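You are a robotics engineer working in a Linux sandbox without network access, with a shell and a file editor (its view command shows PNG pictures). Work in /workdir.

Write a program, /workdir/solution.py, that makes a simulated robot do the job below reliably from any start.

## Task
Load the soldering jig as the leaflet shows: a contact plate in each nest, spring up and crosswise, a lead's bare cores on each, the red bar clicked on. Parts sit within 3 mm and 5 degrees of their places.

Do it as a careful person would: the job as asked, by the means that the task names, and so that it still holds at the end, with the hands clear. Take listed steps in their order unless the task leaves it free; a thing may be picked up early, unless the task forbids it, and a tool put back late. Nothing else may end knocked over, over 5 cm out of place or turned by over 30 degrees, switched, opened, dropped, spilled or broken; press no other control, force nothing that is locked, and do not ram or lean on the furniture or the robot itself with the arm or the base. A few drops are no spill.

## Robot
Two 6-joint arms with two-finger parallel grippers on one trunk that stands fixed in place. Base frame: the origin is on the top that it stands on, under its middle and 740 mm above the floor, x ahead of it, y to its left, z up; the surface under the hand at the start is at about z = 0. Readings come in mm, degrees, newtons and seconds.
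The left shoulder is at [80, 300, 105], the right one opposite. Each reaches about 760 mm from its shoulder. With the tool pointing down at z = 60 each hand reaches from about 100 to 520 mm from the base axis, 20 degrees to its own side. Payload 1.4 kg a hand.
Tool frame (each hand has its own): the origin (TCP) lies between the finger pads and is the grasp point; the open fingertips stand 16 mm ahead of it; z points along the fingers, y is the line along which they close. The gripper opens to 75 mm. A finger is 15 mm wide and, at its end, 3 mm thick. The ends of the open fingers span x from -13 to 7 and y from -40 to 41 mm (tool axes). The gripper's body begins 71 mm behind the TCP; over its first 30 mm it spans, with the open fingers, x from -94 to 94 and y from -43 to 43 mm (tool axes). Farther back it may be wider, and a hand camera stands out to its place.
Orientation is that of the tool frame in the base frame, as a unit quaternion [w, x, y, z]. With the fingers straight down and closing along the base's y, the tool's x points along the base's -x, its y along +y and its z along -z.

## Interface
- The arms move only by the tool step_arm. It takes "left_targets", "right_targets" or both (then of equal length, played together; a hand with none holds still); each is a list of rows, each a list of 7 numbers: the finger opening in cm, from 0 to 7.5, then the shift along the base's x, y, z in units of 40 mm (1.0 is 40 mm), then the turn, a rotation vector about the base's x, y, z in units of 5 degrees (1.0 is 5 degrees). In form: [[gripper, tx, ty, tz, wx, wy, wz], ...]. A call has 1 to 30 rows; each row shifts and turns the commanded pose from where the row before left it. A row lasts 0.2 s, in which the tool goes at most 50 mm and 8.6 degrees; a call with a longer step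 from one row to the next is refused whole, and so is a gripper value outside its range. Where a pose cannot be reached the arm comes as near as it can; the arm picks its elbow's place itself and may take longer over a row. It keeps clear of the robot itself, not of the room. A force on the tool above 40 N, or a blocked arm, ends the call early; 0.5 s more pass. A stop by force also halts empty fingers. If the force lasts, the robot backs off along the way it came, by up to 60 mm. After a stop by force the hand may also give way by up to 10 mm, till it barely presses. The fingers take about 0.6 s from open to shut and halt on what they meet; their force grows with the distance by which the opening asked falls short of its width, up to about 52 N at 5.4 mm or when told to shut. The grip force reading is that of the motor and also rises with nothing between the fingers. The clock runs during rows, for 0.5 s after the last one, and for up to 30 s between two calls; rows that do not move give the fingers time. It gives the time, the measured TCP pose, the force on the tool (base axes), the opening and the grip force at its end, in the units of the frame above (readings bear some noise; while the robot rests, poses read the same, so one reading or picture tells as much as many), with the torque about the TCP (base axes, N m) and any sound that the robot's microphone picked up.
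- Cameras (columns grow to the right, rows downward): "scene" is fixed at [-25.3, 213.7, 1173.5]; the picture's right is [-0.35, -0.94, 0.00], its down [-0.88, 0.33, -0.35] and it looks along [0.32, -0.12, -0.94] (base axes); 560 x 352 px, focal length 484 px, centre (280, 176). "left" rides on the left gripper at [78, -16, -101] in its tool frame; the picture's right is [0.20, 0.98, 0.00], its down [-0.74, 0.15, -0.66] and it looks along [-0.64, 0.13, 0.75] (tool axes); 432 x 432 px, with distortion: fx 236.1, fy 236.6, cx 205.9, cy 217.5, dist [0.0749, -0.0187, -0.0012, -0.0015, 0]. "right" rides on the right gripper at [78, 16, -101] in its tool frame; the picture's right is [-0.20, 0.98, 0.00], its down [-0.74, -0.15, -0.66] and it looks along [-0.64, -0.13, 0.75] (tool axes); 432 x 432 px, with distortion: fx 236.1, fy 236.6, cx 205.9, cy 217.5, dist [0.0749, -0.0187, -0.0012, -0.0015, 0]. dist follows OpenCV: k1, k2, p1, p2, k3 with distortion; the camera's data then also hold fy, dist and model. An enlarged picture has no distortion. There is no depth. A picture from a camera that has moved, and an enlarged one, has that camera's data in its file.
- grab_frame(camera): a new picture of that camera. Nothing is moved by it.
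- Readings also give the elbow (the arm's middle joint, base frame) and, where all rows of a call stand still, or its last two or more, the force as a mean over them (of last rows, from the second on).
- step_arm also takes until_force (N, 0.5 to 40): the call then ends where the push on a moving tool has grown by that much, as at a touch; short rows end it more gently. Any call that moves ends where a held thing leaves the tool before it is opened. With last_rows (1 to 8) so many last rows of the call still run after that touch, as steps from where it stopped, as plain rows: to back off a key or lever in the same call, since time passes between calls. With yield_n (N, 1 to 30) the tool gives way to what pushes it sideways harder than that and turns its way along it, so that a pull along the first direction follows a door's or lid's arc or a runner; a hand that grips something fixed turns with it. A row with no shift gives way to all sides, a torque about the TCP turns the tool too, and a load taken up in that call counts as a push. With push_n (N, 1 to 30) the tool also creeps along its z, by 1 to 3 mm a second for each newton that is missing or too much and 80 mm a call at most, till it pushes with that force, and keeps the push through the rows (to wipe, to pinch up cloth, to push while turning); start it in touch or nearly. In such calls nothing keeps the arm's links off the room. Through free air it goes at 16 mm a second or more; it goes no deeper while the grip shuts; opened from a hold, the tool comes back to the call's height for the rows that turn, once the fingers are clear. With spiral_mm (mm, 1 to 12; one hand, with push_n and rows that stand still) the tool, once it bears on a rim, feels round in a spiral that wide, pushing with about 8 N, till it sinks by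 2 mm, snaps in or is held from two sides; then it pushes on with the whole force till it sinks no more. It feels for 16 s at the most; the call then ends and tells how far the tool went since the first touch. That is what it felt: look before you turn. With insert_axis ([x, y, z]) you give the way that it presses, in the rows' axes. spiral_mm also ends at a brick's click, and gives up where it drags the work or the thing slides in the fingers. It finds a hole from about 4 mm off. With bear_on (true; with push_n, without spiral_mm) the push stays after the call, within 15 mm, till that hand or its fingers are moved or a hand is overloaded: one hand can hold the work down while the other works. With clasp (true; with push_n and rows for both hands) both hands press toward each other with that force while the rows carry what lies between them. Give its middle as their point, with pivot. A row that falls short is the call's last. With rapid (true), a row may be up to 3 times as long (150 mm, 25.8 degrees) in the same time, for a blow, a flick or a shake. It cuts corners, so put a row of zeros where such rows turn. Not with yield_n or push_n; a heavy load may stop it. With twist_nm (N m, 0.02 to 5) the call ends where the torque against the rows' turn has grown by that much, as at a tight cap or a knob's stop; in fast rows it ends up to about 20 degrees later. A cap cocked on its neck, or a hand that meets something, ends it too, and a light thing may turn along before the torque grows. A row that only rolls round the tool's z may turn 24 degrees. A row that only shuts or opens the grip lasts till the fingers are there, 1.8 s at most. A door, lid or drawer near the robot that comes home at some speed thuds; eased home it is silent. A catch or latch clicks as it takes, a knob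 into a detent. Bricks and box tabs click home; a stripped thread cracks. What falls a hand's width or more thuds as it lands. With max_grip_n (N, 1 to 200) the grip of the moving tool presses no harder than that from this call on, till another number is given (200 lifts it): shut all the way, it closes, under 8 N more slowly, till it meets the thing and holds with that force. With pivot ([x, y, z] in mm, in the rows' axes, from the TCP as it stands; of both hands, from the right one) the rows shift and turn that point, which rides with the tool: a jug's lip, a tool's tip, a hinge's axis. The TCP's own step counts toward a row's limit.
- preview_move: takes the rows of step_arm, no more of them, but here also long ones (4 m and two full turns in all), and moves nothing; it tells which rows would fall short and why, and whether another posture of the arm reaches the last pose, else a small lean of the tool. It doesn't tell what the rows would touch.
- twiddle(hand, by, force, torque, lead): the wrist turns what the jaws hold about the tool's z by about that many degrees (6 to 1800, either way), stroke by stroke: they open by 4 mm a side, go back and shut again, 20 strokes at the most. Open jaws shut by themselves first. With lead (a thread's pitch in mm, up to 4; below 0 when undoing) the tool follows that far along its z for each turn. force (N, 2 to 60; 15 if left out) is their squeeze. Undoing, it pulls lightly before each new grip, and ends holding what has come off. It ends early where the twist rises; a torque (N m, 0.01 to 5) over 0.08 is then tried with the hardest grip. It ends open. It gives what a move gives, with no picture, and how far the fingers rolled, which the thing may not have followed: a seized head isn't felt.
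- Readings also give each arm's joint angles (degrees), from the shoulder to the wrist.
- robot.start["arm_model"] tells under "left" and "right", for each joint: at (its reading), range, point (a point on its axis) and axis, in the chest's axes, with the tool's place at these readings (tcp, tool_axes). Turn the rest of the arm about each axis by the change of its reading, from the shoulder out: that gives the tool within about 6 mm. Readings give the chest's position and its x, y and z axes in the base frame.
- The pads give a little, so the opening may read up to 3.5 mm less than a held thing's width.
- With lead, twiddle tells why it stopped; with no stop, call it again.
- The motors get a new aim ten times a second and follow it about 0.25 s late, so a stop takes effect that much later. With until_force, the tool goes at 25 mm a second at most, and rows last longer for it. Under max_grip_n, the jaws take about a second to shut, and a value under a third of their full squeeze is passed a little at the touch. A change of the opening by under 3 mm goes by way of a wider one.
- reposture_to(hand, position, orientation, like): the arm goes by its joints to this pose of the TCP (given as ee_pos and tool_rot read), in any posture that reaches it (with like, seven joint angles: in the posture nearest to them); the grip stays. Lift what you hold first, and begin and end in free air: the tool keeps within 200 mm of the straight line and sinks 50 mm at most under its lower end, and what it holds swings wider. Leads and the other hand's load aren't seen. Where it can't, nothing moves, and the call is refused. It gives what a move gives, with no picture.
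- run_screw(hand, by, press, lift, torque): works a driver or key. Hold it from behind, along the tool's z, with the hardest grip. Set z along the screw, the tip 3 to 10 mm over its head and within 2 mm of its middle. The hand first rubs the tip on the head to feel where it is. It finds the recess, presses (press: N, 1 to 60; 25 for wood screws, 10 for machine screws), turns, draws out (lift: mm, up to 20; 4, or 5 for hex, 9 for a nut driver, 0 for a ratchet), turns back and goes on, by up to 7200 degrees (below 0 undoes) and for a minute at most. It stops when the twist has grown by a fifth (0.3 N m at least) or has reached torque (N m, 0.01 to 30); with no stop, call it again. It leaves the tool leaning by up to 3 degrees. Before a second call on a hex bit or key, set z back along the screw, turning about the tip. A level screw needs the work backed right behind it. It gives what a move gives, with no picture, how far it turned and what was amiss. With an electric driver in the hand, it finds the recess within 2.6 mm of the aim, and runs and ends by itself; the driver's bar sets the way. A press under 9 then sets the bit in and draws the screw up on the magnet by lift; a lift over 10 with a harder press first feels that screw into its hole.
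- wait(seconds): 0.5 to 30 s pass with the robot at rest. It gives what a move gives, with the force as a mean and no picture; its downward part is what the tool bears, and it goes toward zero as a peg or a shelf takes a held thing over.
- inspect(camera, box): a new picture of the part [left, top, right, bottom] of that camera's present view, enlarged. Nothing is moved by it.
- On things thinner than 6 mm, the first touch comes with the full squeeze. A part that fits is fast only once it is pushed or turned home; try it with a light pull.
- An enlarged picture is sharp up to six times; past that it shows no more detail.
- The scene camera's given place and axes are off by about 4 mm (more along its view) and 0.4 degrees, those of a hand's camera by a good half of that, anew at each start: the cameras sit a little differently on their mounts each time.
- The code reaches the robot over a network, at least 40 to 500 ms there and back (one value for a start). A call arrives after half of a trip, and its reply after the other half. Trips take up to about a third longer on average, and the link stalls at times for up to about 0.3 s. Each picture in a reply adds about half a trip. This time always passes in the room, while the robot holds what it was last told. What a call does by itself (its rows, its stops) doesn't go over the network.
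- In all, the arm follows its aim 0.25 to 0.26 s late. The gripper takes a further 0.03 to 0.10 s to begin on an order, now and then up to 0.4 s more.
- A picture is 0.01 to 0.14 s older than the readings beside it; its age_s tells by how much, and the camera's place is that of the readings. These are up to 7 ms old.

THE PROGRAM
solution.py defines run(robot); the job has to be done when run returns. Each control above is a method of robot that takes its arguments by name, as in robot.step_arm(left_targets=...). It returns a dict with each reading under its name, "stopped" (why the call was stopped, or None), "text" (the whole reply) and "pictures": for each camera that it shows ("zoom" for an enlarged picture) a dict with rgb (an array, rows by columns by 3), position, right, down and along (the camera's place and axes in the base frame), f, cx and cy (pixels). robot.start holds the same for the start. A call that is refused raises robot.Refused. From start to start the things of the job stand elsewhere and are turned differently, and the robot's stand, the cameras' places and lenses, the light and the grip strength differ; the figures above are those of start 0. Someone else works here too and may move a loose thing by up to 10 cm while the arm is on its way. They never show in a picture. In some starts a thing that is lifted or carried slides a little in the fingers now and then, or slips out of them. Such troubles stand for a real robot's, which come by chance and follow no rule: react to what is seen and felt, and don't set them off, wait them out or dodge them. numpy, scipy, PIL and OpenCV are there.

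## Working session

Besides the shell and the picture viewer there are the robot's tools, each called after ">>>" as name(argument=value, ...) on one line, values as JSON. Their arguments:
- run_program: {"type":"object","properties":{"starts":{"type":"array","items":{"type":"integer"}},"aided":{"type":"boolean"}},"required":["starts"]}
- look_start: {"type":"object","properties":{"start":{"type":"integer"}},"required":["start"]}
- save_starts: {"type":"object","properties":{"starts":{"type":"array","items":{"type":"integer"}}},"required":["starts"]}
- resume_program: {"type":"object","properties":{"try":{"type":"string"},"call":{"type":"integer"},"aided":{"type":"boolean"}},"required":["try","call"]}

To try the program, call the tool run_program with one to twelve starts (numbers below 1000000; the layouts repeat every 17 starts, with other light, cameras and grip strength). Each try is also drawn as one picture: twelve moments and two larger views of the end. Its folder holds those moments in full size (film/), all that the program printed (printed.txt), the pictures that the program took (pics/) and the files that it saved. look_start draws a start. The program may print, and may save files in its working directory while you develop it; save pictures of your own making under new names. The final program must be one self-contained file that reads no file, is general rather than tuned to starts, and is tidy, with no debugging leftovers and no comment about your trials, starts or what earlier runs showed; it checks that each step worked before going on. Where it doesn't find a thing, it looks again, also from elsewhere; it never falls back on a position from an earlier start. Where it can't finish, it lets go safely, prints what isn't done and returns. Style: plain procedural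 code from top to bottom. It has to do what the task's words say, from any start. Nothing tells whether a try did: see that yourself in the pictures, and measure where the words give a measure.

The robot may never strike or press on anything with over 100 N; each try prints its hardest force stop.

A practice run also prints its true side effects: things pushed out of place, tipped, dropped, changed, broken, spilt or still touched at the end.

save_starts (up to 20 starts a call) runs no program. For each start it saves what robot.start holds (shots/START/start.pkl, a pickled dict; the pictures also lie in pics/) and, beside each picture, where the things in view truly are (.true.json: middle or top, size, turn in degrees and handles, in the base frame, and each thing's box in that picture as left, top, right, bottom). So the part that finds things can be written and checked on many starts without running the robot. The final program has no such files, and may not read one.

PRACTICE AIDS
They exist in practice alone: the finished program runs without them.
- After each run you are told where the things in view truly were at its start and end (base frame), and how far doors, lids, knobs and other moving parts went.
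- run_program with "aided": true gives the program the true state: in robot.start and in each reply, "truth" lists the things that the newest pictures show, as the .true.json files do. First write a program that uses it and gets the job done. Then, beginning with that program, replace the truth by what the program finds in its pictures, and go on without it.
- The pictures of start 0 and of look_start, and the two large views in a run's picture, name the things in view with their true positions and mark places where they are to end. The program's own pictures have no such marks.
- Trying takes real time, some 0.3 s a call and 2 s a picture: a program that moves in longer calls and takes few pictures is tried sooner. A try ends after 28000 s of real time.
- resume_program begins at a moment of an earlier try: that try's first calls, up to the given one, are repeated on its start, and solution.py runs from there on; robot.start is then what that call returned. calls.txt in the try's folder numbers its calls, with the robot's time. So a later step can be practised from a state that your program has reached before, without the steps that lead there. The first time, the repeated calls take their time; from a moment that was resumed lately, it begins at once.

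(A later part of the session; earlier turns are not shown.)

```bash
cd /workdir && cat src/p7_parts.py src/p8_kinds.py
```

```text
# ---------------------------------------------------------------------------------------------
# Finding the parts

def match(maps, template, yaws):
    """Best score of a template at each cell, over maps by height and yaws, with height and yaw."""
    size = map_points(0).shape[:2]
    offsets = CELL * np.dstack(np.meshgrid(*[fft.fftfreq(n, 1 / n) for n in size], indexing="ij"))
    spectra = {height: fft.rfft2(image) for height, image in maps.items()}
    best = np.zeros((3,) + size, np.float32)
    for yaw in yaws:
        kernel = template(*np.abs(offsets @ pose(turn=(0, 0, yaw))[:2, :2]).transpose(2, 0, 1))
        kernel = kernel / np.where(kernel > 0, (kernel > 0).sum(), (kernel < 0).sum())
        pattern = fft.rfft2(kernel.astype(np.float32))
        for height, spectrum in spectra.items():
            score = fft.irfft2(spectrum * pattern, size)
            better = score > best[0]
            best[0][better], best[1][better], best[2][better] = score[better], height, yaw
    return best


def blot(image, points, margin):
    """Set a map to zero round some points."""
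    for row, column in zip(*map_cells(points)):
        cv2.circle(image, (int(column), int(row)), int(margin / CELL), 0, -1)


def on_table(job, points):
    """Whether points lie well over the table."""
    ahead = carry(inverse(stand(job.arms[0])), points)[..., 0]
    return (points[..., 1] > TABLE_EDGE + 35) & (ahead > 125)


def spot_parts(job, views):
    """List the loose parts that the views seem to show, and map the boards.

    A part's place is the number of the place on the jig that it is in, or None. seen_by is the
    arm that has last seen exactly how it lies.
    """
    job.things = [thing for thing in job.things if thing.place is not None]
    layers = {height: from_above(views, height) for height in (4, 12, 20, 28, 44)}
    allowed = (widened(job.fixed, 8) < 60) & on_table(job, map_points(0))
    black = {height: layers[height][0] * allowed for height in (4, 12, 20, 28)}
    red = {height: layers[height][1] * allowed for height in (12, 44)}
    for kind, maps in ((BAR, red), (LEAD, black), (PLATE, black)):
        missing = kind.count - sum(thing.kind is kind for thing in job.things)
        if not missing:
            continue
        for thing in job.things:
            for image in maps.values():
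                blot(image, carry(thing.pose, thing.kind.points), 7)
        score, heights, yaws = match(maps, kind.template, kind.yaws)
        for count in range(kind.count + 2):
            cell = np.unravel_index(score.argmax(), score.shape)
            if score[cell] < (0.2 if count < missing else 0.45):
                break
            T = pose(map_points(heights[cell])[cell], (0, 0, yaws[cell])) @ pose(-kind.middle)
            job.things.append(SimpleNamespace(kind=kind, pose=T, place=None, seen_by=None,
                                              score=score[cell], failures=0))
            blot(score, carry(T, kind.points), 12)
    _, red, brown, weight = layers[20]
    wood = ((brown > 0.4) & (red < 0.3) & (widened(job.fixed, 8) == 0)).astype(np.uint8)
    job.boards = np.float32(BOARD_TOP) * cv2.morphologyEx(wood, cv2.MORPH_OPEN, np.ones((5, 5)))
    job.unseen = weight < 0.05


def darkest_spot(view, point):
    """The point moved sideways onto the nearest dark patch of a plate's size."""
    eye = view.pose[:3, 3]
    distance = np.linalg.norm(point - eye)
    scale = view.f / distance
    red = log_colours(view, 2)[..., 0]
    red = np.where(view.free, red, np.median(red))
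    dark = cv2.GaussianBlur(red, (0, 0), 16 * scale) - cv2.GaussianBlur(red, (0, 0), 6 * scale)
    pixels = np.dstack(np.mgrid[:PICTURE, :PICTURE][::-1])
    dark *= np.exp(-((pixels - project(view, [point])) ** 2).sum(-1) / (30 * scale) ** 2)
    pixel = pixels[np.unravel_index(dark.argmax(), dark.shape)]
    return eye + distance * unit(view.pose[:3, :3] @ np.r_[(pixel - view.centre) / view.f, 1])


def in_depth(view, point, size):
    """Spread of a pose along the camera's line of sight to a point."""
    ray = np.r_[size * unit(point - view.pose[:3, 3]), 0, 0, 0]
    return np.outer(ray, ray)


def fit_plate(view, middle, leans, scatter):
    """Fits of a plate: first its disc, from some leans and places scattered about the middle,
    then which way the best discs face and are turned."""
    discs, results = [], []
    for yaw, tilt in leans:
        start = pose(RANDOM.normal(middle, (scatter, scatter, 0)), (0, 0, yaw))
        start = rolled(start, tilt) @ pose(-PLATE.middle)
        spread = spread_of(2 + scatter / 3, (10, 10, 0.1) if tilt else 0.5, start)
        discs.append(fit([view], disc_shape, start, spread + in_depth(view, middle, 8), 0.3, 2))
    spread = spread_of(2, 6) + in_depth(view, middle, 4)
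    for disc, turn in itertools.product(sorted(discs, key=merit)[-3:], (0, 180)):
        centred = disc.pose @ pose(PLATE.middle)
        sight_line = unit(centred[:3, 3] - view.pose[:3, 3])
        centred = nudged(centred, np.r_[0, 0, 0, turn * sight_line])
        guesses = [rolled(centred, flip) @ pose(-PLATE.middle, (0, 0, spin))
                   for flip in (0, 180) for spin in range(0, 360, 10)]
        results.append(best_guess([view], plate_shape, guesses, spread, 0.22))
    return results


def locate_plate(views, T):
    """A plate's pose, however it lies. The search is widened till the plate fits well."""
    view, expected = views[-1], point_of(T, PLATE.middle)
    darkest, results = darkest_spot(view, expected), []
    flat, leaning = [(0, 0)], [(yaw, 35) for yaw in range(0, 360, 60)]
    tipped = leaning + [(yaw, 85) for yaw in range(0, 180, 30)]
    for leans, scatter, enough in ((flat, 0, 0.7), (tipped, 0, 0.55),
                                   (4 * flat + 2 * leaning, 5, 0.52), (tipped, 5, 0)):
        middle = (darkest + expected) / 2 if scatter else darkest
        results += fit_plate(view, middle, leans, scatter)
        spread = spread_of(2, 10) + in_depth(view, middle, 5)
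        results.append(fit([view], plate_shape, max(results, key=merit).pose, spread, 0.22, 5))
        if max(results, key=merit).share > enough:
            break
    return max(results, key=merit)


def cable_shape(eye):
    """The plain part of a lead's cable, about its middle."""
    return rod_outline(eye, (-65, 0, 0), (65, 0, 0), CABLE_RADIUS, 4, -RED)


def core_contrast(views, T):
    """How much redder the views are along a lead's red core than along its green one."""
    points = carry(T, np.linspace(CORES[..., 0, :], CORES[..., 1, :], 7, axis=2).reshape(2, -1, 3))
    contrasts = []
    for view in views:
        pixels = project(view, points)
        red, green = sample(log_colours(view, 1), pixels) @ CRIMSON
        seen = (sample(view.free, pixels) > 0.99) & ~behind_comb(points, view.pose[:3, 3])
        contrasts += list((red - green)[seen.all(0)])
    return sum(contrasts) / max(len(contrasts), 8)


def locate_lead(views, T):
    """A lead's pose: first the line of its cable, then which end is which, then its roll.
    A dark line counts for little unless it ends in coloured cores."""
    T = T @ pose(LEAD.middle)
    T = pose(T[:3, 3], (0, 0, yaw_of(T)))
    T = fit(views, cable_shape, T, spread_of((0.1, 4, 6), (0.1, 4, 2), T), 0.4, 4).pose
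    spread = spread_of((2, 1, 2), (0.4, 1, 0.5), T)
    guesses = [T @ pose((shift, 0, 0), (0, 0, turn)) @ pose(-LEAD.middle)
               for shift in np.arange(-36, 37, 2.5) for turn in (0, 180)]
    T = best_guess(views, lead_shape, guesses, spread, 0.35, 8).pose
    result = fit(views, lead_shape, T, spread, 0.3, 2)
    if core_contrast(views, result.pose) < 0.4:
        T = max(rolled(result.pose, np.arange(0, 360, 30)), key=lambda T: core_contrast(views, T))
        result = fit(views, lead_shape, T, spread, 0.3, 2)
    result.share *= np.clip(0.5 + 1.2 * core_contrast(views, result.pose), 0.5, 1.6)
    return result


def locate_bar(views, T):
    """The bar's pose: first the line that it lies on, then where along that. Unless it fits well
    upright, it may have toppled."""
    middle, results = pose(point_of(T, BAR.middle), (0, 0, yaw_of(T))), []
    for roll, sway in ((0, 1.5), (0, 8), (90, 8), (-90, 8), (40, 15), (-40, 15)):
        T = rolled(middle, roll) @ pose(-BAR.middle)
        spread = spread_of((7, 4, 4 + sway / 4), (sway, 2, 1.5), middle)
        first = fit(views, bar_shape, T, spread, 0.35, 4)
        guesses = first.pose @ pose(np.outer(np.arange(-75, 76, 3), (1, 0, 0)))
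        T = best_guess(views, bar_shape, guesses, spread_of((2, 1, 2), (1, 1, 0.5), T), 0.35).pose
        results += [first, fit(views, bar_shape, T, spread_of(3, (sway, 1, 1), T), 0.35, 2)]
        if max(results, key=merit).share > 0.5:
            break
    return max(results, key=merit)


# ---------------------------------------------------------------------------------------------
# The three kinds of parts: how they look from above, how to hold them and where they belong

def cloud(*boxes):
    """Points all through some boxes, each given by two corners."""
    grids = [np.meshgrid(*[np.linspace(low, high, int((high - low) / 4) + 2)
                           for low, high in zip(*box)]) for box in boxes]
    return np.vstack([np.stack(grid, -1).reshape(-1, 3) for grid in grids])


def circle(centre, radius, count):
    return ring(centre, radius, count, ANY)[:, :3]


def grasp(tips, yaw, pitch, opening, widths, focus, effort=0.0, final=True):
    """A grasp in the part's frame. The fingers reach down to tips and shut to a width within
    widths; the camera watches focus. Only a final grasp may set the part in its place."""
    hand = hand_pose((0, 0, 0), yaw, pitch)
    shift = tips - point_of(hand, (0.5, 0, TIP_Z - 4))
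    shift[2] = tips[2] - carry(hand, finger_points(0))[:, 2].min()
    return SimpleNamespace(hand=pose(shift) @ hand, opening=opening, widths=widths, focus=focus,
                           effort=effort + (pitch / 25) ** 2, final=final)


def leaned(way, angle, **changes):
    """A grasp turned about the part's x axis."""
    return altered(way, hand=pose(turn=(angle, 0, 0)) @ way.hand, **changes)


def shot(focus, viewpoints, zoom, yaws=range(0, 360, 15), pitches=(-15, 0, 15, 30), leeway=0):
    """How to photograph a point of a part. Each viewpoint, the point's place in the tool frame,
    gives one picture. The hand may have any of the yaws and pitches; where room is tight, it may
    stand off by the leeway."""
    hands = [hand_pose((0, 0, 0), yaw, pitch) for yaw in yaws for pitch in pitches]
    if leeway:
        draws = RANDOM.uniform((-1, -1, -0.3, 0, -30), (1, 1, 0.3, 360, 40), (500, 5))
        hands += [hand_pose(leeway * draw[:3], *draw[3:]) for draw in draws]
    return SimpleNamespace(focus=focus, viewpoints=np.array(viewpoints, float), zoom=zoom,
                           hands=np.array(hands))


# Of a kind: template and yaws serve to spot it on the map. points fill it, hull are its lowest
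# points, and lying is its pose on a table, from which it may be turned by sway. search and check
# are the shots of it loose and placed. way_in leads it to a place, in the jig's axes, once its
# keys stand right; where it hangs up, that is tried again to either side, by grope. limits are
# the least and the most by which it may differ from the place.
PITCHES, RIM_PITCHES = (-30, -20, -10, 0, 10, 20, 28, 35), (-40, -33, -20, 0, 20, 33, 39, 44)
PLATE = SimpleNamespace(
    name="plate", count=5, shape=plate_shape, locate=locate_plate, middle=np.array([0, 0, 1.5]),
    template=lambda x, y: np.select([np.hypot(x, y) < 11.5, abs(np.hypot(x, y) - 19) < 3], [1, -1]),
    yaws=[0],
    points=np.vstack([cloud(CROSSBAR, ((-8, -8, 0), (8, 8, 3))), circle((0, 0, 3), 13, 16)]),
    hull=np.vstack([circle((0, 0, 0), DISC_RADIUS, 12), CROSSBAR]),
    lying=np.eye(4), sway=(3, 3, 3), zoom=4, keys=[(0, 0, 0)],
    search=shot((0, 0, 1.5), [(15, 0, 70)], 4, leeway=50),
    check=shot((0, 0, 1.5), [(15, 0, 70)], 4),
    grasps=[grasp((SPRING_X, 0, 5.8), yaw, pitch, opening, (0.3, 3), (0, 0, 5), effort)
            for yaw in (-90, 90) for pitch in PITCHES for opening, effort in ((12, 0), (7, 2))],
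    places=pose([(NEST_X, lane, NEST_FLOOR) for lane in LANES], (0, 0, 180)),
    way_in=[(0, 0, 8), (0, 0, -2.5)], grope=(0, 0, 0),
    limits=[(-2.8, -2.8, -3, -1.6, -1.6, -3), (2.8, 2.8, 2.7, 1.6, 1.6, 3)])
LEAD = SimpleNamespace(
    name="lead", count=5, shape=lead_shape, locate=locate_lead, middle=np.array([82.0, 0, 0]),
    template=lambda x, y: (x < 86) * np.select([y < 2.5, abs(y - 9) < 2], [1, -1]),
    yaws=range(0, 180, 3),
    points=cloud(((-38, -10, 0), (-16, 10, 2)), ((-16, -4, 0), (4, 4, 5)),
                 ((4, -2, 0), (208, 2, 3))),
    hull=np.array([(-38, -11, -2), (-38, 11, -2), (0, 0, -6.5), (208, -5, -1), (208, 5, -1)]
                  + [(x, 0, -3) for x in range(10, 200, 10)]),
    lying=pose((0, 0, 6.5), (0, 1.2, 0)), sway=(0.2, 0.8, 1), zoom=2, keys=[(0, 0, 0), (136, 0, 0)],
    search=shot((82, 0, 0), [(-15, 0, 110), (45, 0, 110)], 1, leeway=110),
    check=shot((0, 0, 0), [(8, 0, 62)], 3.5, (-105, -90, -75, 75, 90, 105), (15, 25)),
    grasps=[grasp((x, 0, -5.3), yaw, pitch, opening, (3.5, 7.5), (focus, 0, 0), effort)
            for x, yaw, focus, opening, effort in (
                (56, 0, 16, 16, 0), (46, 0, 10, 16, 0.5), (65, 0, 20, 12, 2.5),
                (112, 180, 150, 16, 2), (100, 180, 140, 12, 4))
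            for pitch in PITCHES]
    + [leaned(grasp((x, 0, -5.3), yaw, pitch, 13, (3.5, 7.5), (focus, 0, 0), 4, final=False), lean)
       for x, yaw, focus in ((50, 0, 12), (112, 180, 150)) for pitch in (0, 25)
       for lean in (-25, 25)],
    places=pose([(-92.8, lane, 29) for lane in LANES]),
    way_in=[(-1.7, 0, 12), (-1.7, 0, 4.5), (3, 0, 4), (2.5, 0, -3)], grope=(0, 0, 0),
    limits=[(-2.1, -2.5, -4, -12, -2, -1.5), (4, 2.5, 1.65, 12, 2, 1.5)])
BAR = SimpleNamespace(
    name="bar", count=1, shape=bar_shape, locate=locate_bar, middle=np.array([0, 0, 12.0]),
    template=lambda x, y: np.select([(x < 146) & (y < 10), (x < 156) & (y < 22)], [1, -1]),
    yaws=range(0, 180, 3),
    points=cloud(BEAM, HANDLE),
    hull=np.array([(x, y, 0) for x in np.linspace(-146, 146, 30) for y in (-11, 11)]),
    lying=np.eye(4), sway=(1, 0.7, 1), zoom=2, keys=[(-POST_Y, 0, 0), (POST_Y, 0, 0)],
    search=shot((0, 0, 12), [(-15, 0, 120), (45, 0, 120)], 1, leeway=110),
    grasps=[grasp((0, 0, 12.5), yaw, pitch, 28, (11, 19), (focus, 0, 15), abs(pitch) / 15,
                  final=abs(pitch) <= 20)
            for yaw, focus in ((0, -40), (180, 40)) for pitch in PITCHES]
    + [grasp((x, 0, 1.5), yaw, pitch, 34, (17, 24), (focus, 0, 10), 5, final=False)
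       for x, yaw, focus in ((-90, 0, -130), (70, 0, 30), (90, 180, 130), (-70, 180, -30))
       for pitch in (-25, 0, 20, 35)],
    places=pose((POST_X, 0, POST_TOP), [(0, 0, -90), (0, 0, 90)]),
    way_in=[(0, 0, 23), (0, -3, 16), (0, 3, 14), (0, 0, 8), (0, 0, -1)], grope=(0, 5.5, 0),
    limits=[(-3, -9, -4, -2, -4, -2), (3, 9, 4, 2, 4, 2)])
KINDS = [PLATE, LEAD, BAR]


# ---------------------------------------------------------------------------------------------
# Planning

def backed_off(hand):
    """Hand poses drawn back as steeply upward as the plane of the pads allows."""
    closing = hand[..., :3, 1]
    return pose(HOVER * unit((0, 0, 1) - closing * closing[..., 2:] + 1e-9)) @ hand


def effort_of(arm, hands, opening, room):
    """How awkward it is to work the fingers at these hand poses; infinite if it can't be done."""
    effort = np.full(len(hands), np.inf)
    reach = level_distance(carry(hands, [WRIST])[:, 0], shoulders(arm)[0])
    near = np.flatnonzero((reach < 540) & (tilt_of(hands) > 125))
    if len(near):
        q, usable = solve(arm, hands[near])
        above, free = solve(arm, backed_off(hands[near]), q, rounds=4)
        fingers = carry(hands[near], finger_points(opening))
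        gap = gaps_round(arm, q, room, BODY).min(0)
        usable &= free & (gap > 3) & (height_over(room.fixed, fingers) > -6)
        strain = (12 / np.minimum(spare(arm, q), spare(arm, above)).clip(1)
                  + (55 - above[:, 2]).clip(0) / 6 + (q[:, 2] - 135).clip(0) / 3)
        crowding = ((15 - gap).clip(0) / 4 + (-height_over(room.loose, fingers)).clip(0) / 2
                    + (-2 - height_over(room.close, fingers)).clip(0, 10) / 5)
        effort[near] = np.where(usable, strain + crowding, np.inf)
    return effort


def efforts(job, grasps, poses, room):
    """Effort by arm, grasp and pose of the part. It counts if a comb hides the part."""
    def effort(arm, way):
        eyes = (backed_off(poses @ way.hand) @ arm.camera)[:, None, :3, 3]
        hidden = behind_comb(carry(poses, way.focus + circle((0, 0, -2), 10, 8)), eyes).mean(1)
        return effort_of(arm, poses @ way.hand, way.opening, room) + way.effort + 12 * hidden

    return np.array([[effort(arm, way) for way in grasps] for arm in job.arms])


def free_spots(job, kind, lying, room, count):
    """Poses in which a part could be laid down, lying so, clear of everything. Half of them are
    drawn from between the arms. A plate may also lie on the jig's base."""
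    draws = RANDOM.uniform((-260, -640, 0, 0, 0, -180), (140, 640, 0, 0, 0, 180), (20000, 6))
    draws[::2, 1] = RANDOM.normal(stand(job.arms[0])[1, 3], 130, 10000)
    if kind is PLATE:
        draws[:, 2] = BASE_TOP * (np.abs(draws[:, :2]) + 20 < BASE_HALF).all(1)
    spots = pose(draws[:, :3], draws[:, 3:]) @ pose(-kind.middle * (1, 1, 0)) @ lying
    points = carry(spots, kind.hull)
    cells = map_cells(points)
    clear = (widened(room.everything, 16)[cells] == draws[:, 2:3]) & ~job.unseen[cells]
    return spots[(clear & on_table(job, points)).all(1)][:count]


def can_carry(arm, thing, way, target, room):
    """Whether there is a clear route for a part from where it lies to a target."""
    start, goal = solve(arm, raised(np.array([thing.pose, target]), HOVER) @ way.hand)[0]
    laden = altered(arm, q=start, held=thing, grip=inverse(way.hand), opening=0)
    return find_route(laden, goal, room) is not None


def plan(job, thing, goals, grasps, lying, direct=True):
    """The next move that brings a part toward one of the goals: arm, grasp, target, and the goal's
    number if the target is one. Where no grasp serves both ends, the target is a spot between."""
    room = obstacles(job, thing)
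    taking = efforts(job, grasps, thing.pose[None], room)
    if np.isinf(taking.min()) or not len(goals):
        return None
    taking += RANDOM.uniform(0, 2 * thing.failures, taking.shape)
    placing = efforts(job, grasps, goals, room) + (tilt_of(goals) / 25) ** 2
    placing[:, [not way.final for way in grasps]] = np.inf
    total, targets = taking + placing + (0 if direct else np.inf), goals
    if total.min() > 14:
        spots = free_spots(job, thing.kind, lying, room, 600)
        laying, onward = efforts(job, grasps, spots, room), placing.min(2, keepdims=True)
        for _ in range(3):
            by_spot = laying + (laying + onward).min((0, 1)) + 5
            onward = np.minimum(onward, by_spot.min(2, keepdims=True, initial=np.inf))
        by_spot += level_distance(spots[:, :3, 3], thing.pose[:3, 3]) / 400
        total = np.concatenate([total, taking + by_spot], 2)
        targets = np.concatenate([goals, spots])
    for _ in range(15):
        if np.isinf(total.min()):
            break
        arm, way, target = np.unravel_index(total.argmin(), total.shape)
        note("  option", arm, way, target, total.min())
        if can_carry(job.arms[arm], thing, grasps[way], targets[target], room):
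            return SimpleNamespace(arm=job.arms[arm], grasp=grasps[way], target=targets[target],
                                   goal=target if target < len(goals) else None)
        note("cannot carry")
        total[arm, :, target] += 3
        total[arm, way, target] = np.inf
    return None


def rim_grasps(T, hinge, swings):
    """Grasps across the disc of a plate that lies at T: along its level diameter, the hinge, or
    swung from there about the disc's axis."""
    middle, floor, grasps = point_of(T, PLATE.middle), carry(T, PLATE.hull)[:, 2].min(), []
    for swing, side, pitch in itertools.product(swings, (-90, 90), RIM_PITCHES):
        hand = nudged(hand_pose(middle, bearing_of(hinge) + side, pitch),
                      np.r_[0, 0, 0, swing * T[:3, 2]]) @ pose((0, 0, 5 - TIP_Z))
        hand = raised(hand, max(0, floor - 0.7 - carry(hand, finger_points(30))[:, 2].min()))
        grasps.append(SimpleNamespace(hand=inverse(T) @ hand, opening=38, widths=(22, 30),
                                      focus=PLATE.middle, effort=(pitch / 45) ** 2, final=True))
    return grasps


def plan_by_rim(job, thing):
    """A move that takes a tipped or far plate by its rim and sets it down near by, where it
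    falls upright."""
    T, room, middle = thing.pose, obstacles(job, thing), point_of(thing.pose, PLATE.middle)
    outward = min(middle - shoulders(job.arms[0]), key=np.linalg.norm)
    hinge = unit(np.cross(T[:3, 2] if tilt_of(T) > 12 else outward, (0, 0, 1)) + 1e-9)
    attitudes = [pose(turn=hinge * (tilt_of(T) - tilt)) @ pose(-middle) @ T
                 for tilt in (tilt_of(T), 0, 25, 45, 56, 64)]
    lying, *leaning = [raised(A, -carry(A, PLATE.hull)[:, 2].min()) for A in attitudes]
    goals = np.concatenate([free_spots(job, PLATE, A, room, 200) for A in leaning])
    reach = level_distance(goals[:, :3, 3], shoulders(job.arms[0])[:, None])
    goals = goals[(abs(reach - 320) < 90).any(0)]
    for swings in ((0,), (-18, 18), (-36, 36)):
        move = plan(job, thing, goals, rim_grasps(T, hinge, swings), lying)
        if move:
            return altered(move, goal=None)
    return None


def plan_unrolling(job, thing, places, direct):
    """A move for a lead. One that has rolled is turned back by leaning the hand: as it lays it
    down and, if there is room under the lead, the other way as it takes it."""
    roll = roll_of(thing.pose)
    high = height_over(job.fixed, carry(thing.pose, [(56, 0, 0)])) > 12
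    for taking, laying in ((35 * high, 35), (0, 35), (0, 20), (0, 0)):
        held = roll - np.clip(roll / 2, -taking, taking)
        left = held - np.clip(held, -laying, laying)
        grasps = [leaned(way, -held) for way in LEAD.grasps]
        move = plan(job, thing, rolled(places, left), grasps, rolled(LEAD.lying, held), direct)
        if move or abs(roll) < 8:
            break
    return move


def plan_righting(job, thing):
    """A move that takes the bar from its side and leaves it leaning so that it falls upright."""
    side = np.sign(roll_of(thing.pose))
    lying, leaning = [raised(A, -carry(A, BAR.hull)[:, 2].min())
                      for A in rolled(np.eye(4), side * np.array([90, 42]))]
    tips = (0, side * HANDLE[1, 2] / -2, -2)
    grasps = [leaned(grasp(tips, yaw, pitch, 38, (23, 31), (focus, 0, 12)), -90 * side)
              for yaw, focus in ((0, -40), (180, 40)) for pitch in PITCHES]
    goals = free_spots(job, BAR, leaning, obstacles(job, thing), 400)
    move = plan(job, thing, goals, grasps, lying)
    return move and altered(move, goal=None)


def plan_move(job, thing, places, direct):
    """The next move for a part, toward one of some places; None if there is none."""
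    kind = thing.kind
    if kind is LEAD:
        return plan_unrolling(job, thing, places, direct)
    if tilt_of(thing.pose) > 50:
        return plan_by_rim(job, thing) if kind is PLATE else plan_righting(job, thing)
    move = plan(job, thing, places, kind.grasps, kind.lying, direct)
    return plan_by_rim(job, thing) if kind is PLATE and not move else move
```

```bash
cd /workdir && cat src/p9_handle.py src/pa_main.py
```

```text
# ---------------------------------------------------------------------------------------------
# Looking at a part

def viewing_postures(job, arm, thing, way):
    """The handiest joint angles from which an arm takes a shot of a part, and their cost."""
    focus, points = point_of(thing.pose, way.focus), carry(thing.pose, thing.kind.hull)
    points = points[np.linalg.norm(points - focus, axis=1) < 160 / way.zoom]
    middle = way.viewpoints.mean(0)
    hands = pose(focus + np.outer(way.viewpoints[:, 0] - middle[0], thing.pose[:3, 1]))
    hands = hands[:, None] @ way.hands @ pose(-middle)
    q, usable = solve(arm, hands)
    hidden = (1 - in_sight(arm, hands, points) / len(points)
              + behind_comb(points, (hands @ arm.camera)[..., None, :3, 3]).mean(-1))
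    journey = np.abs((q - arm.q) * (1, 1, 1, 1, 1, 0.4)).max(-1)
    strain = 10 / spare(arm, q).clip(1) + (55 - q[..., 2]).clip(0) / 8 + (180 - tilt_of(hands)) / 15
    off = 8 * way.hands[:, :3, 3].any(1) + RANDOM.uniform(0, 1 + 3 * thing.failures, len(way.hands))
    over, beside = gaps_round(arm, q, obstacles(job), hand_points(arm))
    usable &= (over > 20) & (beside > 8) & (hidden < 0.9)
    cost = np.where(usable, 30 * hidden + journey / 40 + strain + off, np.inf).max(0)
    return q[:, cost.argmin()], cost.min()


def photograph(job, thing, way, arms):
    """A shot of a part by the handiest of some arms; no pictures if they can't get there."""
    (postures, cost), arm = min(((viewing_postures(job, arm, thing, way), arm) for arm in arms),
                                key=lambda option: option[0][1])
    if np.isinf(cost):
        return []
    take_turn(job, arm)
    views, arm.opening = [], 12
    for q in postures:
        if not travel(job, arm, q):
            return []
        if thing.place is not None:
            align(arm)
        views.append(look(arm, point_of(thing.pose, way.focus), way.zoom))
    return views


def recognised(result, share=0.36):
    return result.edges >= 24 and result.share > share


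def parts_of(job, kind, placed):
    return [thing for thing in job.things
            if thing.kind is kind and (thing.place is not None) == placed]


def examine(job, thing, arms):
    """Find out exactly how a loose part lies. Returns whether it was recognised."""
    for _ in range(2):
        views = photograph(job, thing, thing.kind.search, arms)
        if views:
            result = thing.kind.locate(views, thing.pose)
            note("examine", thing, result, views)
            taken = any(np.linalg.norm(result.pose[:3, 3] - other.pose[:3, 3]) < 12
                        for other in parts_of(job, thing.kind, True))
            if recognised(result) and not taken:
                thing.pose, thing.seen_by = result.pose, views[0].arm
                return True
        thing.failures += 1
    return False


def sight_part(arm, kind, T, focus, spread):
    """Fit a part that is expected at T in an enlarged picture of the point focus. The search is
    widened beyond the spread till the part fits well."""
    view, best = look(arm, point_of(T, focus), kind.zoom), None
    lever = np.eye(6)
    lever[:3, 3:] = -np.radians(np.cross(np.eye(3), T[:3, :3] @ focus)).T
    spread = lever @ spread @ lever.T
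    for looseness in (1, 2, 4):
        result = fit([view], kind.shape, T, looseness ** 2 * spread, 0.25, 1 + looseness)
        if best is None or merit(result) > 1.2 * merit(best) + 0.1:
            best = result
        if recognised(best, 0.5):
            break
    note("sight", SimpleNamespace(kind=kind, pose=T), best, [view])
    return best


def seated(kind, T, target, leeway=1.0):
    change = difference(T, target) / leeway
    return np.all((change > kind.limits[0]) & (change < kind.limits[1]))


def fit_placed(views, kind, target):
    """Fit a plate or a lead near its place. A lead may have rolled by any angle."""
    if kind is PLATE:
        return fit(views, kind.shape, target, spread_of(1.5, 1.5), 0.25, 2)
    spread = spread_of((2.5, 0.3, 1.5), (8, 0.5, 0.3))
    T = fit(views, kind.shape, target, spread, 0.25, 3).pose
    T = best_guess(views, kind.shape, rolled(T, np.arange(0, 360, 12)), spread, 0.25).pose
    return fit(views, kind.shape, T, spread, 0.25, 2)


def confirm(job, thing, leeway=1.0):
    """Look closely at a placed part. One that is not seated counts as loose again."""
    kind, target, arm, share = thing.kind, thing.kind.places[thing.place], None, 0.3
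    for _ in range(2):
        views = (photograph(job, thing, kind.check, [thing.seen_by])
                 or photograph(job, thing, kind.check, job.arms))
        if views:
            result = fit_placed(views, kind, target)
            note("confirm", SimpleNamespace(kind=kind, pose=target), result, views)
            if recognised(result, share):
                thing.pose, arm, share = result.pose, views[0].arm, 0.9 * result.share
                if seated(kind, result.pose, target, leeway):
                    return True
        thing.failures += 1
    thing.place, thing.seen_by = None, arm
    return False


# ---------------------------------------------------------------------------------------------
# Handling a part

def feels_part(arm):
    """Whether the fingers are held apart by the part that they have taken."""
    return arm.width > arm.grasp.widths[0]


def check_grip(arm):
    """See how the held part sits in the fingers. Returns whether it is still there."""
    tool = tool_pose(arm)
    result = sight_part(arm, arm.held.kind, tool @ arm.grip, arm.grasp.focus,
                        spread_of((1.8, 0.4, 0.9), (0.4, 2, 0.5), tool))
    if recognised(result, 0.3):
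        arm.grip = inverse(tool) @ result.pose
    return feels_part(arm) or recognised(result, 0.5)


def pick_up(job, arm, thing, way):
    """Take a part up with a grasp. Returns whether the hand then holds it."""
    arm.opening = way.opening
    if not travel_to(job, arm, backed_off(thing.pose @ way.hand)):
        return False
    spread = spread_of((2.5, 2.5, 1), thing.kind.sway, thing.pose)
    result = sight_part(arm, thing.kind, thing.pose, way.focus, spread)
    if not recognised(result, 0.34):
        return False
    thing.pose = result.pose
    hand = thing.pose @ way.hand
    for _ in range(3):
        glide(arm, hand, step=7)
        miss = (inverse(tool_pose(arm)) @ hand)[:3, 3]
        note("at grasp", miss, arm.force)
        if np.all(np.abs(miss) < (2, 1.2, 2)):
            break
    if np.abs(miss).max() > 4.5 + thing.failures:
        glide(arm, backed_off(tool_pose(arm)), settle=False)
        return False
    set_fingers(arm, 0)
    miss = (inverse(tool_pose(arm)) @ hand)[:3, 3]
    arm.held, arm.grasp, arm.grip = thing, way, pose(miss * (1, 0, 1)) @ inverse(way.hand)
    note("shut", arm.width)
    if arm.width > way.widths[1]:
        return False
    lifted = raised(tool_pose(arm), HOVER)
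    on_board = widened(job.boards, 10)[map_cells(point_of(thing.pose, (-8, 0, 0)))] > 0
    if thing.kind is LEAD and on_board:
        # Spades that lie between the rack's teeth can jam there. Rocking the lead frees them.
        note("rock")
        for height, roll in ((5, 22), (11, -22)):
            glide(arm, raised(rolled(thing.pose, roll), height) @ inverse(arm.grip), settle=False)
    glide(arm, lifted, settle=False)
    note("lifted", arm.width, arm.force)
    return check_grip(arm)


def held_pose(arm):
    return tool_pose(arm) @ arm.grip


def hangs_up(arm, target):
    """Whether the held part stands on top of what it should go down into."""
    return held_pose(arm)[2, 3] > target[2, 3] + 7 and not is_clicked(arm.sounds)


def lower_in(arm, target):
    """Steer the held part into its place on the jig by eye."""
    kind = arm.held.kind
    for side in (0, 1, -1):
        offset = side * (kind.grope + RANDOM.uniform(-1.5, 1.5, 3) * (1, 1, 0))
        entry, *way_in = pose(kind.way_in + offset) @ target
        for _ in range(4):
            if not glide(arm, entry @ inverse(arm.grip)):
                return
            align(arm)
            note("hover", difference(held_pose(arm), entry))
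            misses = level_distance(carry(held_pose(arm), kind.keys), carry(entry, kind.keys))
            if misses.max() < 1.3:
                break
        for _ in range(2):
            for point in way_in:
                glide(arm, point @ inverse(arm.grip), step=4)
                if is_clicked(arm.sounds):
                    return
            align(arm)
            if not check_grip(arm):
                return
            note("down", arm.force, difference(held_pose(arm), target))
            if seated(kind, held_pose(arm), target):
                return
            if hangs_up(arm, target):
                break


def let_go(job, arm):
    """Lower the held part onto what lies under it, open the fingers and draw the hand back."""
    thing = arm.held
    gap = height_over(obstacles(job, thing).everything, carry(held_pose(arm), thing.kind.hull))
    if gap > 3 and arm.width > 0.6 * arm.grasp.widths[0]:
        glide(arm, raised(tool_pose(arm), 0.5 - gap), step=7)
    thing.pose, arm.held = held_pose(arm), None
    if gap > 3:
        thing.pose = raised(thing.pose, -height_over(job.fixed, carry(thing.pose, thing.kind.hull)))
    set_fingers(arm, max(arm.grasp.opening, arm.width + 6))
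    glide(arm, backed_off(tool_pose(arm)), settle=False)


def put_down(job, arm, target, exact):
    """Carry the held part to a target and leave it there. Returns whether it is then seen."""
    thing, hover = arm.held, raised(target, HOVER + 6) @ inverse(arm.grip)
    arrived = travel_to(job, arm, hover) or feels_part(arm) and travel_to(job, arm, hover)
    if arrived and exact:
        align(arm)
    if arrived and check_grip(arm):
        if exact:
            lower_in(arm, target)
        else:
            glide(arm, raised(target, 0.5) @ inverse(arm.grip), step=7)
        if exact and thing.kind is BAR and feels_part(arm) and hangs_up(arm, target):
            # Left on top of its pins the bar would topple, so it goes back where it lay.
            glide(arm, hover, settle=False)
            return put_down(job, arm, thing.pose, False)
    let_go(job, arm)
    if exact:
        align(arm)
    spread = spread_of((1.5, 1.5, 1), thing.kind.sway, thing.pose)
    result = sight_part(arm, thing.kind, thing.pose, arm.grasp.focus, spread)
    if recognised(result, 0.33):
        thing.pose = result.pose
    note("left", difference(thing.pose, target))
    return recognised(result, 0.33)


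def is_clicked(sounds):
    """Whether the bar has been heard to snap on, and not to pop off since."""
    return sounds[-1:] == ["snap"]


def press_bar(job, arm):
    """Press on the bar's handle with shut fingers till it clicks."""
    top = np.array([POST_X, 0, POST_TOP + HANDLE[1, 2]])
    hands = np.array([grasp(top, yaw, pitch, 0, None, None).hand
                      for pitch in (0, 10, 20, 30) for yaw in range(0, 360, 30)])
    hand = hands[np.argmin(effort_of(arm, hands, 0, obstacles(job)) + (180 - tilt_of(hands)) / 10)]
    arm.opening = 0
    if travel_to(job, arm, raised(hand, HOVER)):
        align(arm)
        glide(arm, raised(hand, 6))
        for depth in range(0, 24, 3):
            if is_clicked(job.sounds) or not glide(arm, raised(hand, -depth), settle=False):
                break
            note("press", depth, tool_pose(arm)[:3, 3], arm.force)
        glide(arm, raised(hand, HOVER), settle=False)


# ---------------------------------------------------------------------------------------------
# The job

def empty_places(job, kind):
    taken = [thing.place for thing in parts_of(job, kind, True)]
    return [place for place in range(len(kind.places)) if place not in taken]


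def bring(job, thing, direct):
    """Move a part, in several moves if need be, to an empty place; if not direct, only out of the
    way. Returns whether that worked."""
    kind, empty = thing.kind, empty_places(job, thing.kind)
    for _ in range(8):
        checkpoint(job)
        move = plan_move(job, thing, kind.places[empty], direct)
        if move is None:
            return False
        note("plan", thing.kind.name, move.arm.side, move.goal, move.target[:3, 3], "tilt %.0f" % tilt_of(move.target), difference(move.grasp.hand, pose(turn=(0, 180, 0))), move.grasp.opening)
        arm, exact = move.arm, move.goal is not None
        if thing.seen_by is not arm and not examine(job, thing, [arm]):
            return False
        take_turn(job, arm)
        job.sounds.clear()
        seen = pick_up(job, arm, thing, move.grasp) and put_down(job, arm, move.target, exact)
        if arm.held:
            let_go(job, arm)
        if kind is not LEAD and tilt_of(move.target) > 15:
            seen = False    # left leaning, it has fallen over since
        there = seen and np.linalg.norm(thing.pose[:3, 3] - move.target[:3, 3]) < 10
        if exact and (there or job.sounds):
            thing.place = empty[move.goal]
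            if kind is BAR or confirm(job, thing):
                return True
            seen = thing.seen_by is not None
        elif seen and not direct:
            return True
        thing.failures += exact or not seen
        if not seen and not examine(job, thing, [arm]):
            return False
    return False


def in_the_way(job, kind):
    """The parts that lie where one of some kind is still to go: those of other kinds, if any."""
    wanted = KDTree(carry(kind.places[empty_places(job, kind)], kind.points).reshape(-1, 3)[:, :2])
    later = KINDS[KINDS.index(kind) + 1:]
    things = [thing for thing in job.things if (thing.place is None or thing.kind in later)
              and wanted.query(carry(thing.pose, thing.kind.points)[:, :2])[0].min() < 6]
    return [thing for thing in things if thing.kind is not kind] or things


def load(job, kind):
    """Bring all parts of one kind to their places. Returns whether that worked."""
    surveys, lost = 0, False
    for _ in range(70):
        placed, loose = parts_of(job, kind, True), parts_of(job, kind, False)
        if len(placed) == kind.count:
            return True
        if not loose or lost and len(placed + loose) < kind.count:
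            if surveys == 7:
                return False
            spot_parts(job, survey(job, RANDOM.uniform(-1, 1)))
            surveys, lost = surveys + 1, False
            continue
        blocking = in_the_way(job, kind)
        unchecked = [thing for thing in blocking if not thing.seen_by]
        thing = max(unchecked or blocking or loose, key=lambda thing: thing.score)
        thing.place = None
        if thing.seen_by:
            done = bring(job, thing, thing.kind is kind and len(blocking) < 2)
        else:
            done = examine(job, thing, job.arms)
        if not done:
            job.things, lost = [other for other in job.things if other is not thing], True
    return False


def clear_hands(job):
    for arm in job.arms:
        if arm.held:
            let_go(job, arm)
        park(job, arm)


def all_seated(job):
    """Look once more at each plate and lead on the jig. Returns whether all are still seated."""
    things = parts_of(job, PLATE, True) + parts_of(job, LEAD, True)
    return all([confirm(job, thing, 1.4) for thing in things])


def load_jig(job):
    """Load the jig, going back wherever a step has not held. Returns what is not done, or None."""
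    for _ in range(5):
        for kind in (PLATE, LEAD):
            if not load(job, kind):
                return f"not every {kind.name} is in its place, and the bar is not on"
        note("LOADED")
        checkpoint(job)
        if not all_seated(job):
            continue
        if not load(job, BAR):
            return "the bar is not on"
        bar = parts_of(job, BAR, True)[0]
        arm = bar.seen_by
        if not is_clicked(job.sounds):
            press_bar(job, arm)
        undisturbed = all_seated(job)
        clear_hands(job)
        take_readings(arm, arm.robot.wait(seconds=2))
        note("CLICKED", job.sounds)
        if undisturbed and is_clicked(job.sounds):
            return None
        if undisturbed:
            # A lead whose grommet rides on the rail lifts the bar. It is the one farthest back.
            min(parts_of(job, LEAD, True), key=lambda lead: lead.pose[0, 3]).place = None
        bar.place = None
        bring(job, bar, False)
    return "the bar has not clicked on"


def run(robot):
    job = new_job(robot)
    undone = "the jig was not found, so nothing is loaded"
    try:
        if set_up(job):
            spot_parts(job, survey(job) + job.views)
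            undone = load_jig(job)
    except robot.Refused as refusal:
        undone = f"the jig is not fully loaded, as a move was refused ({refusal})"
    with contextlib.suppress(robot.Refused):
        clear_hands(job)
    print(f"Not done: {undone}." if undone else "The jig is loaded and the bar has clicked on.")
```

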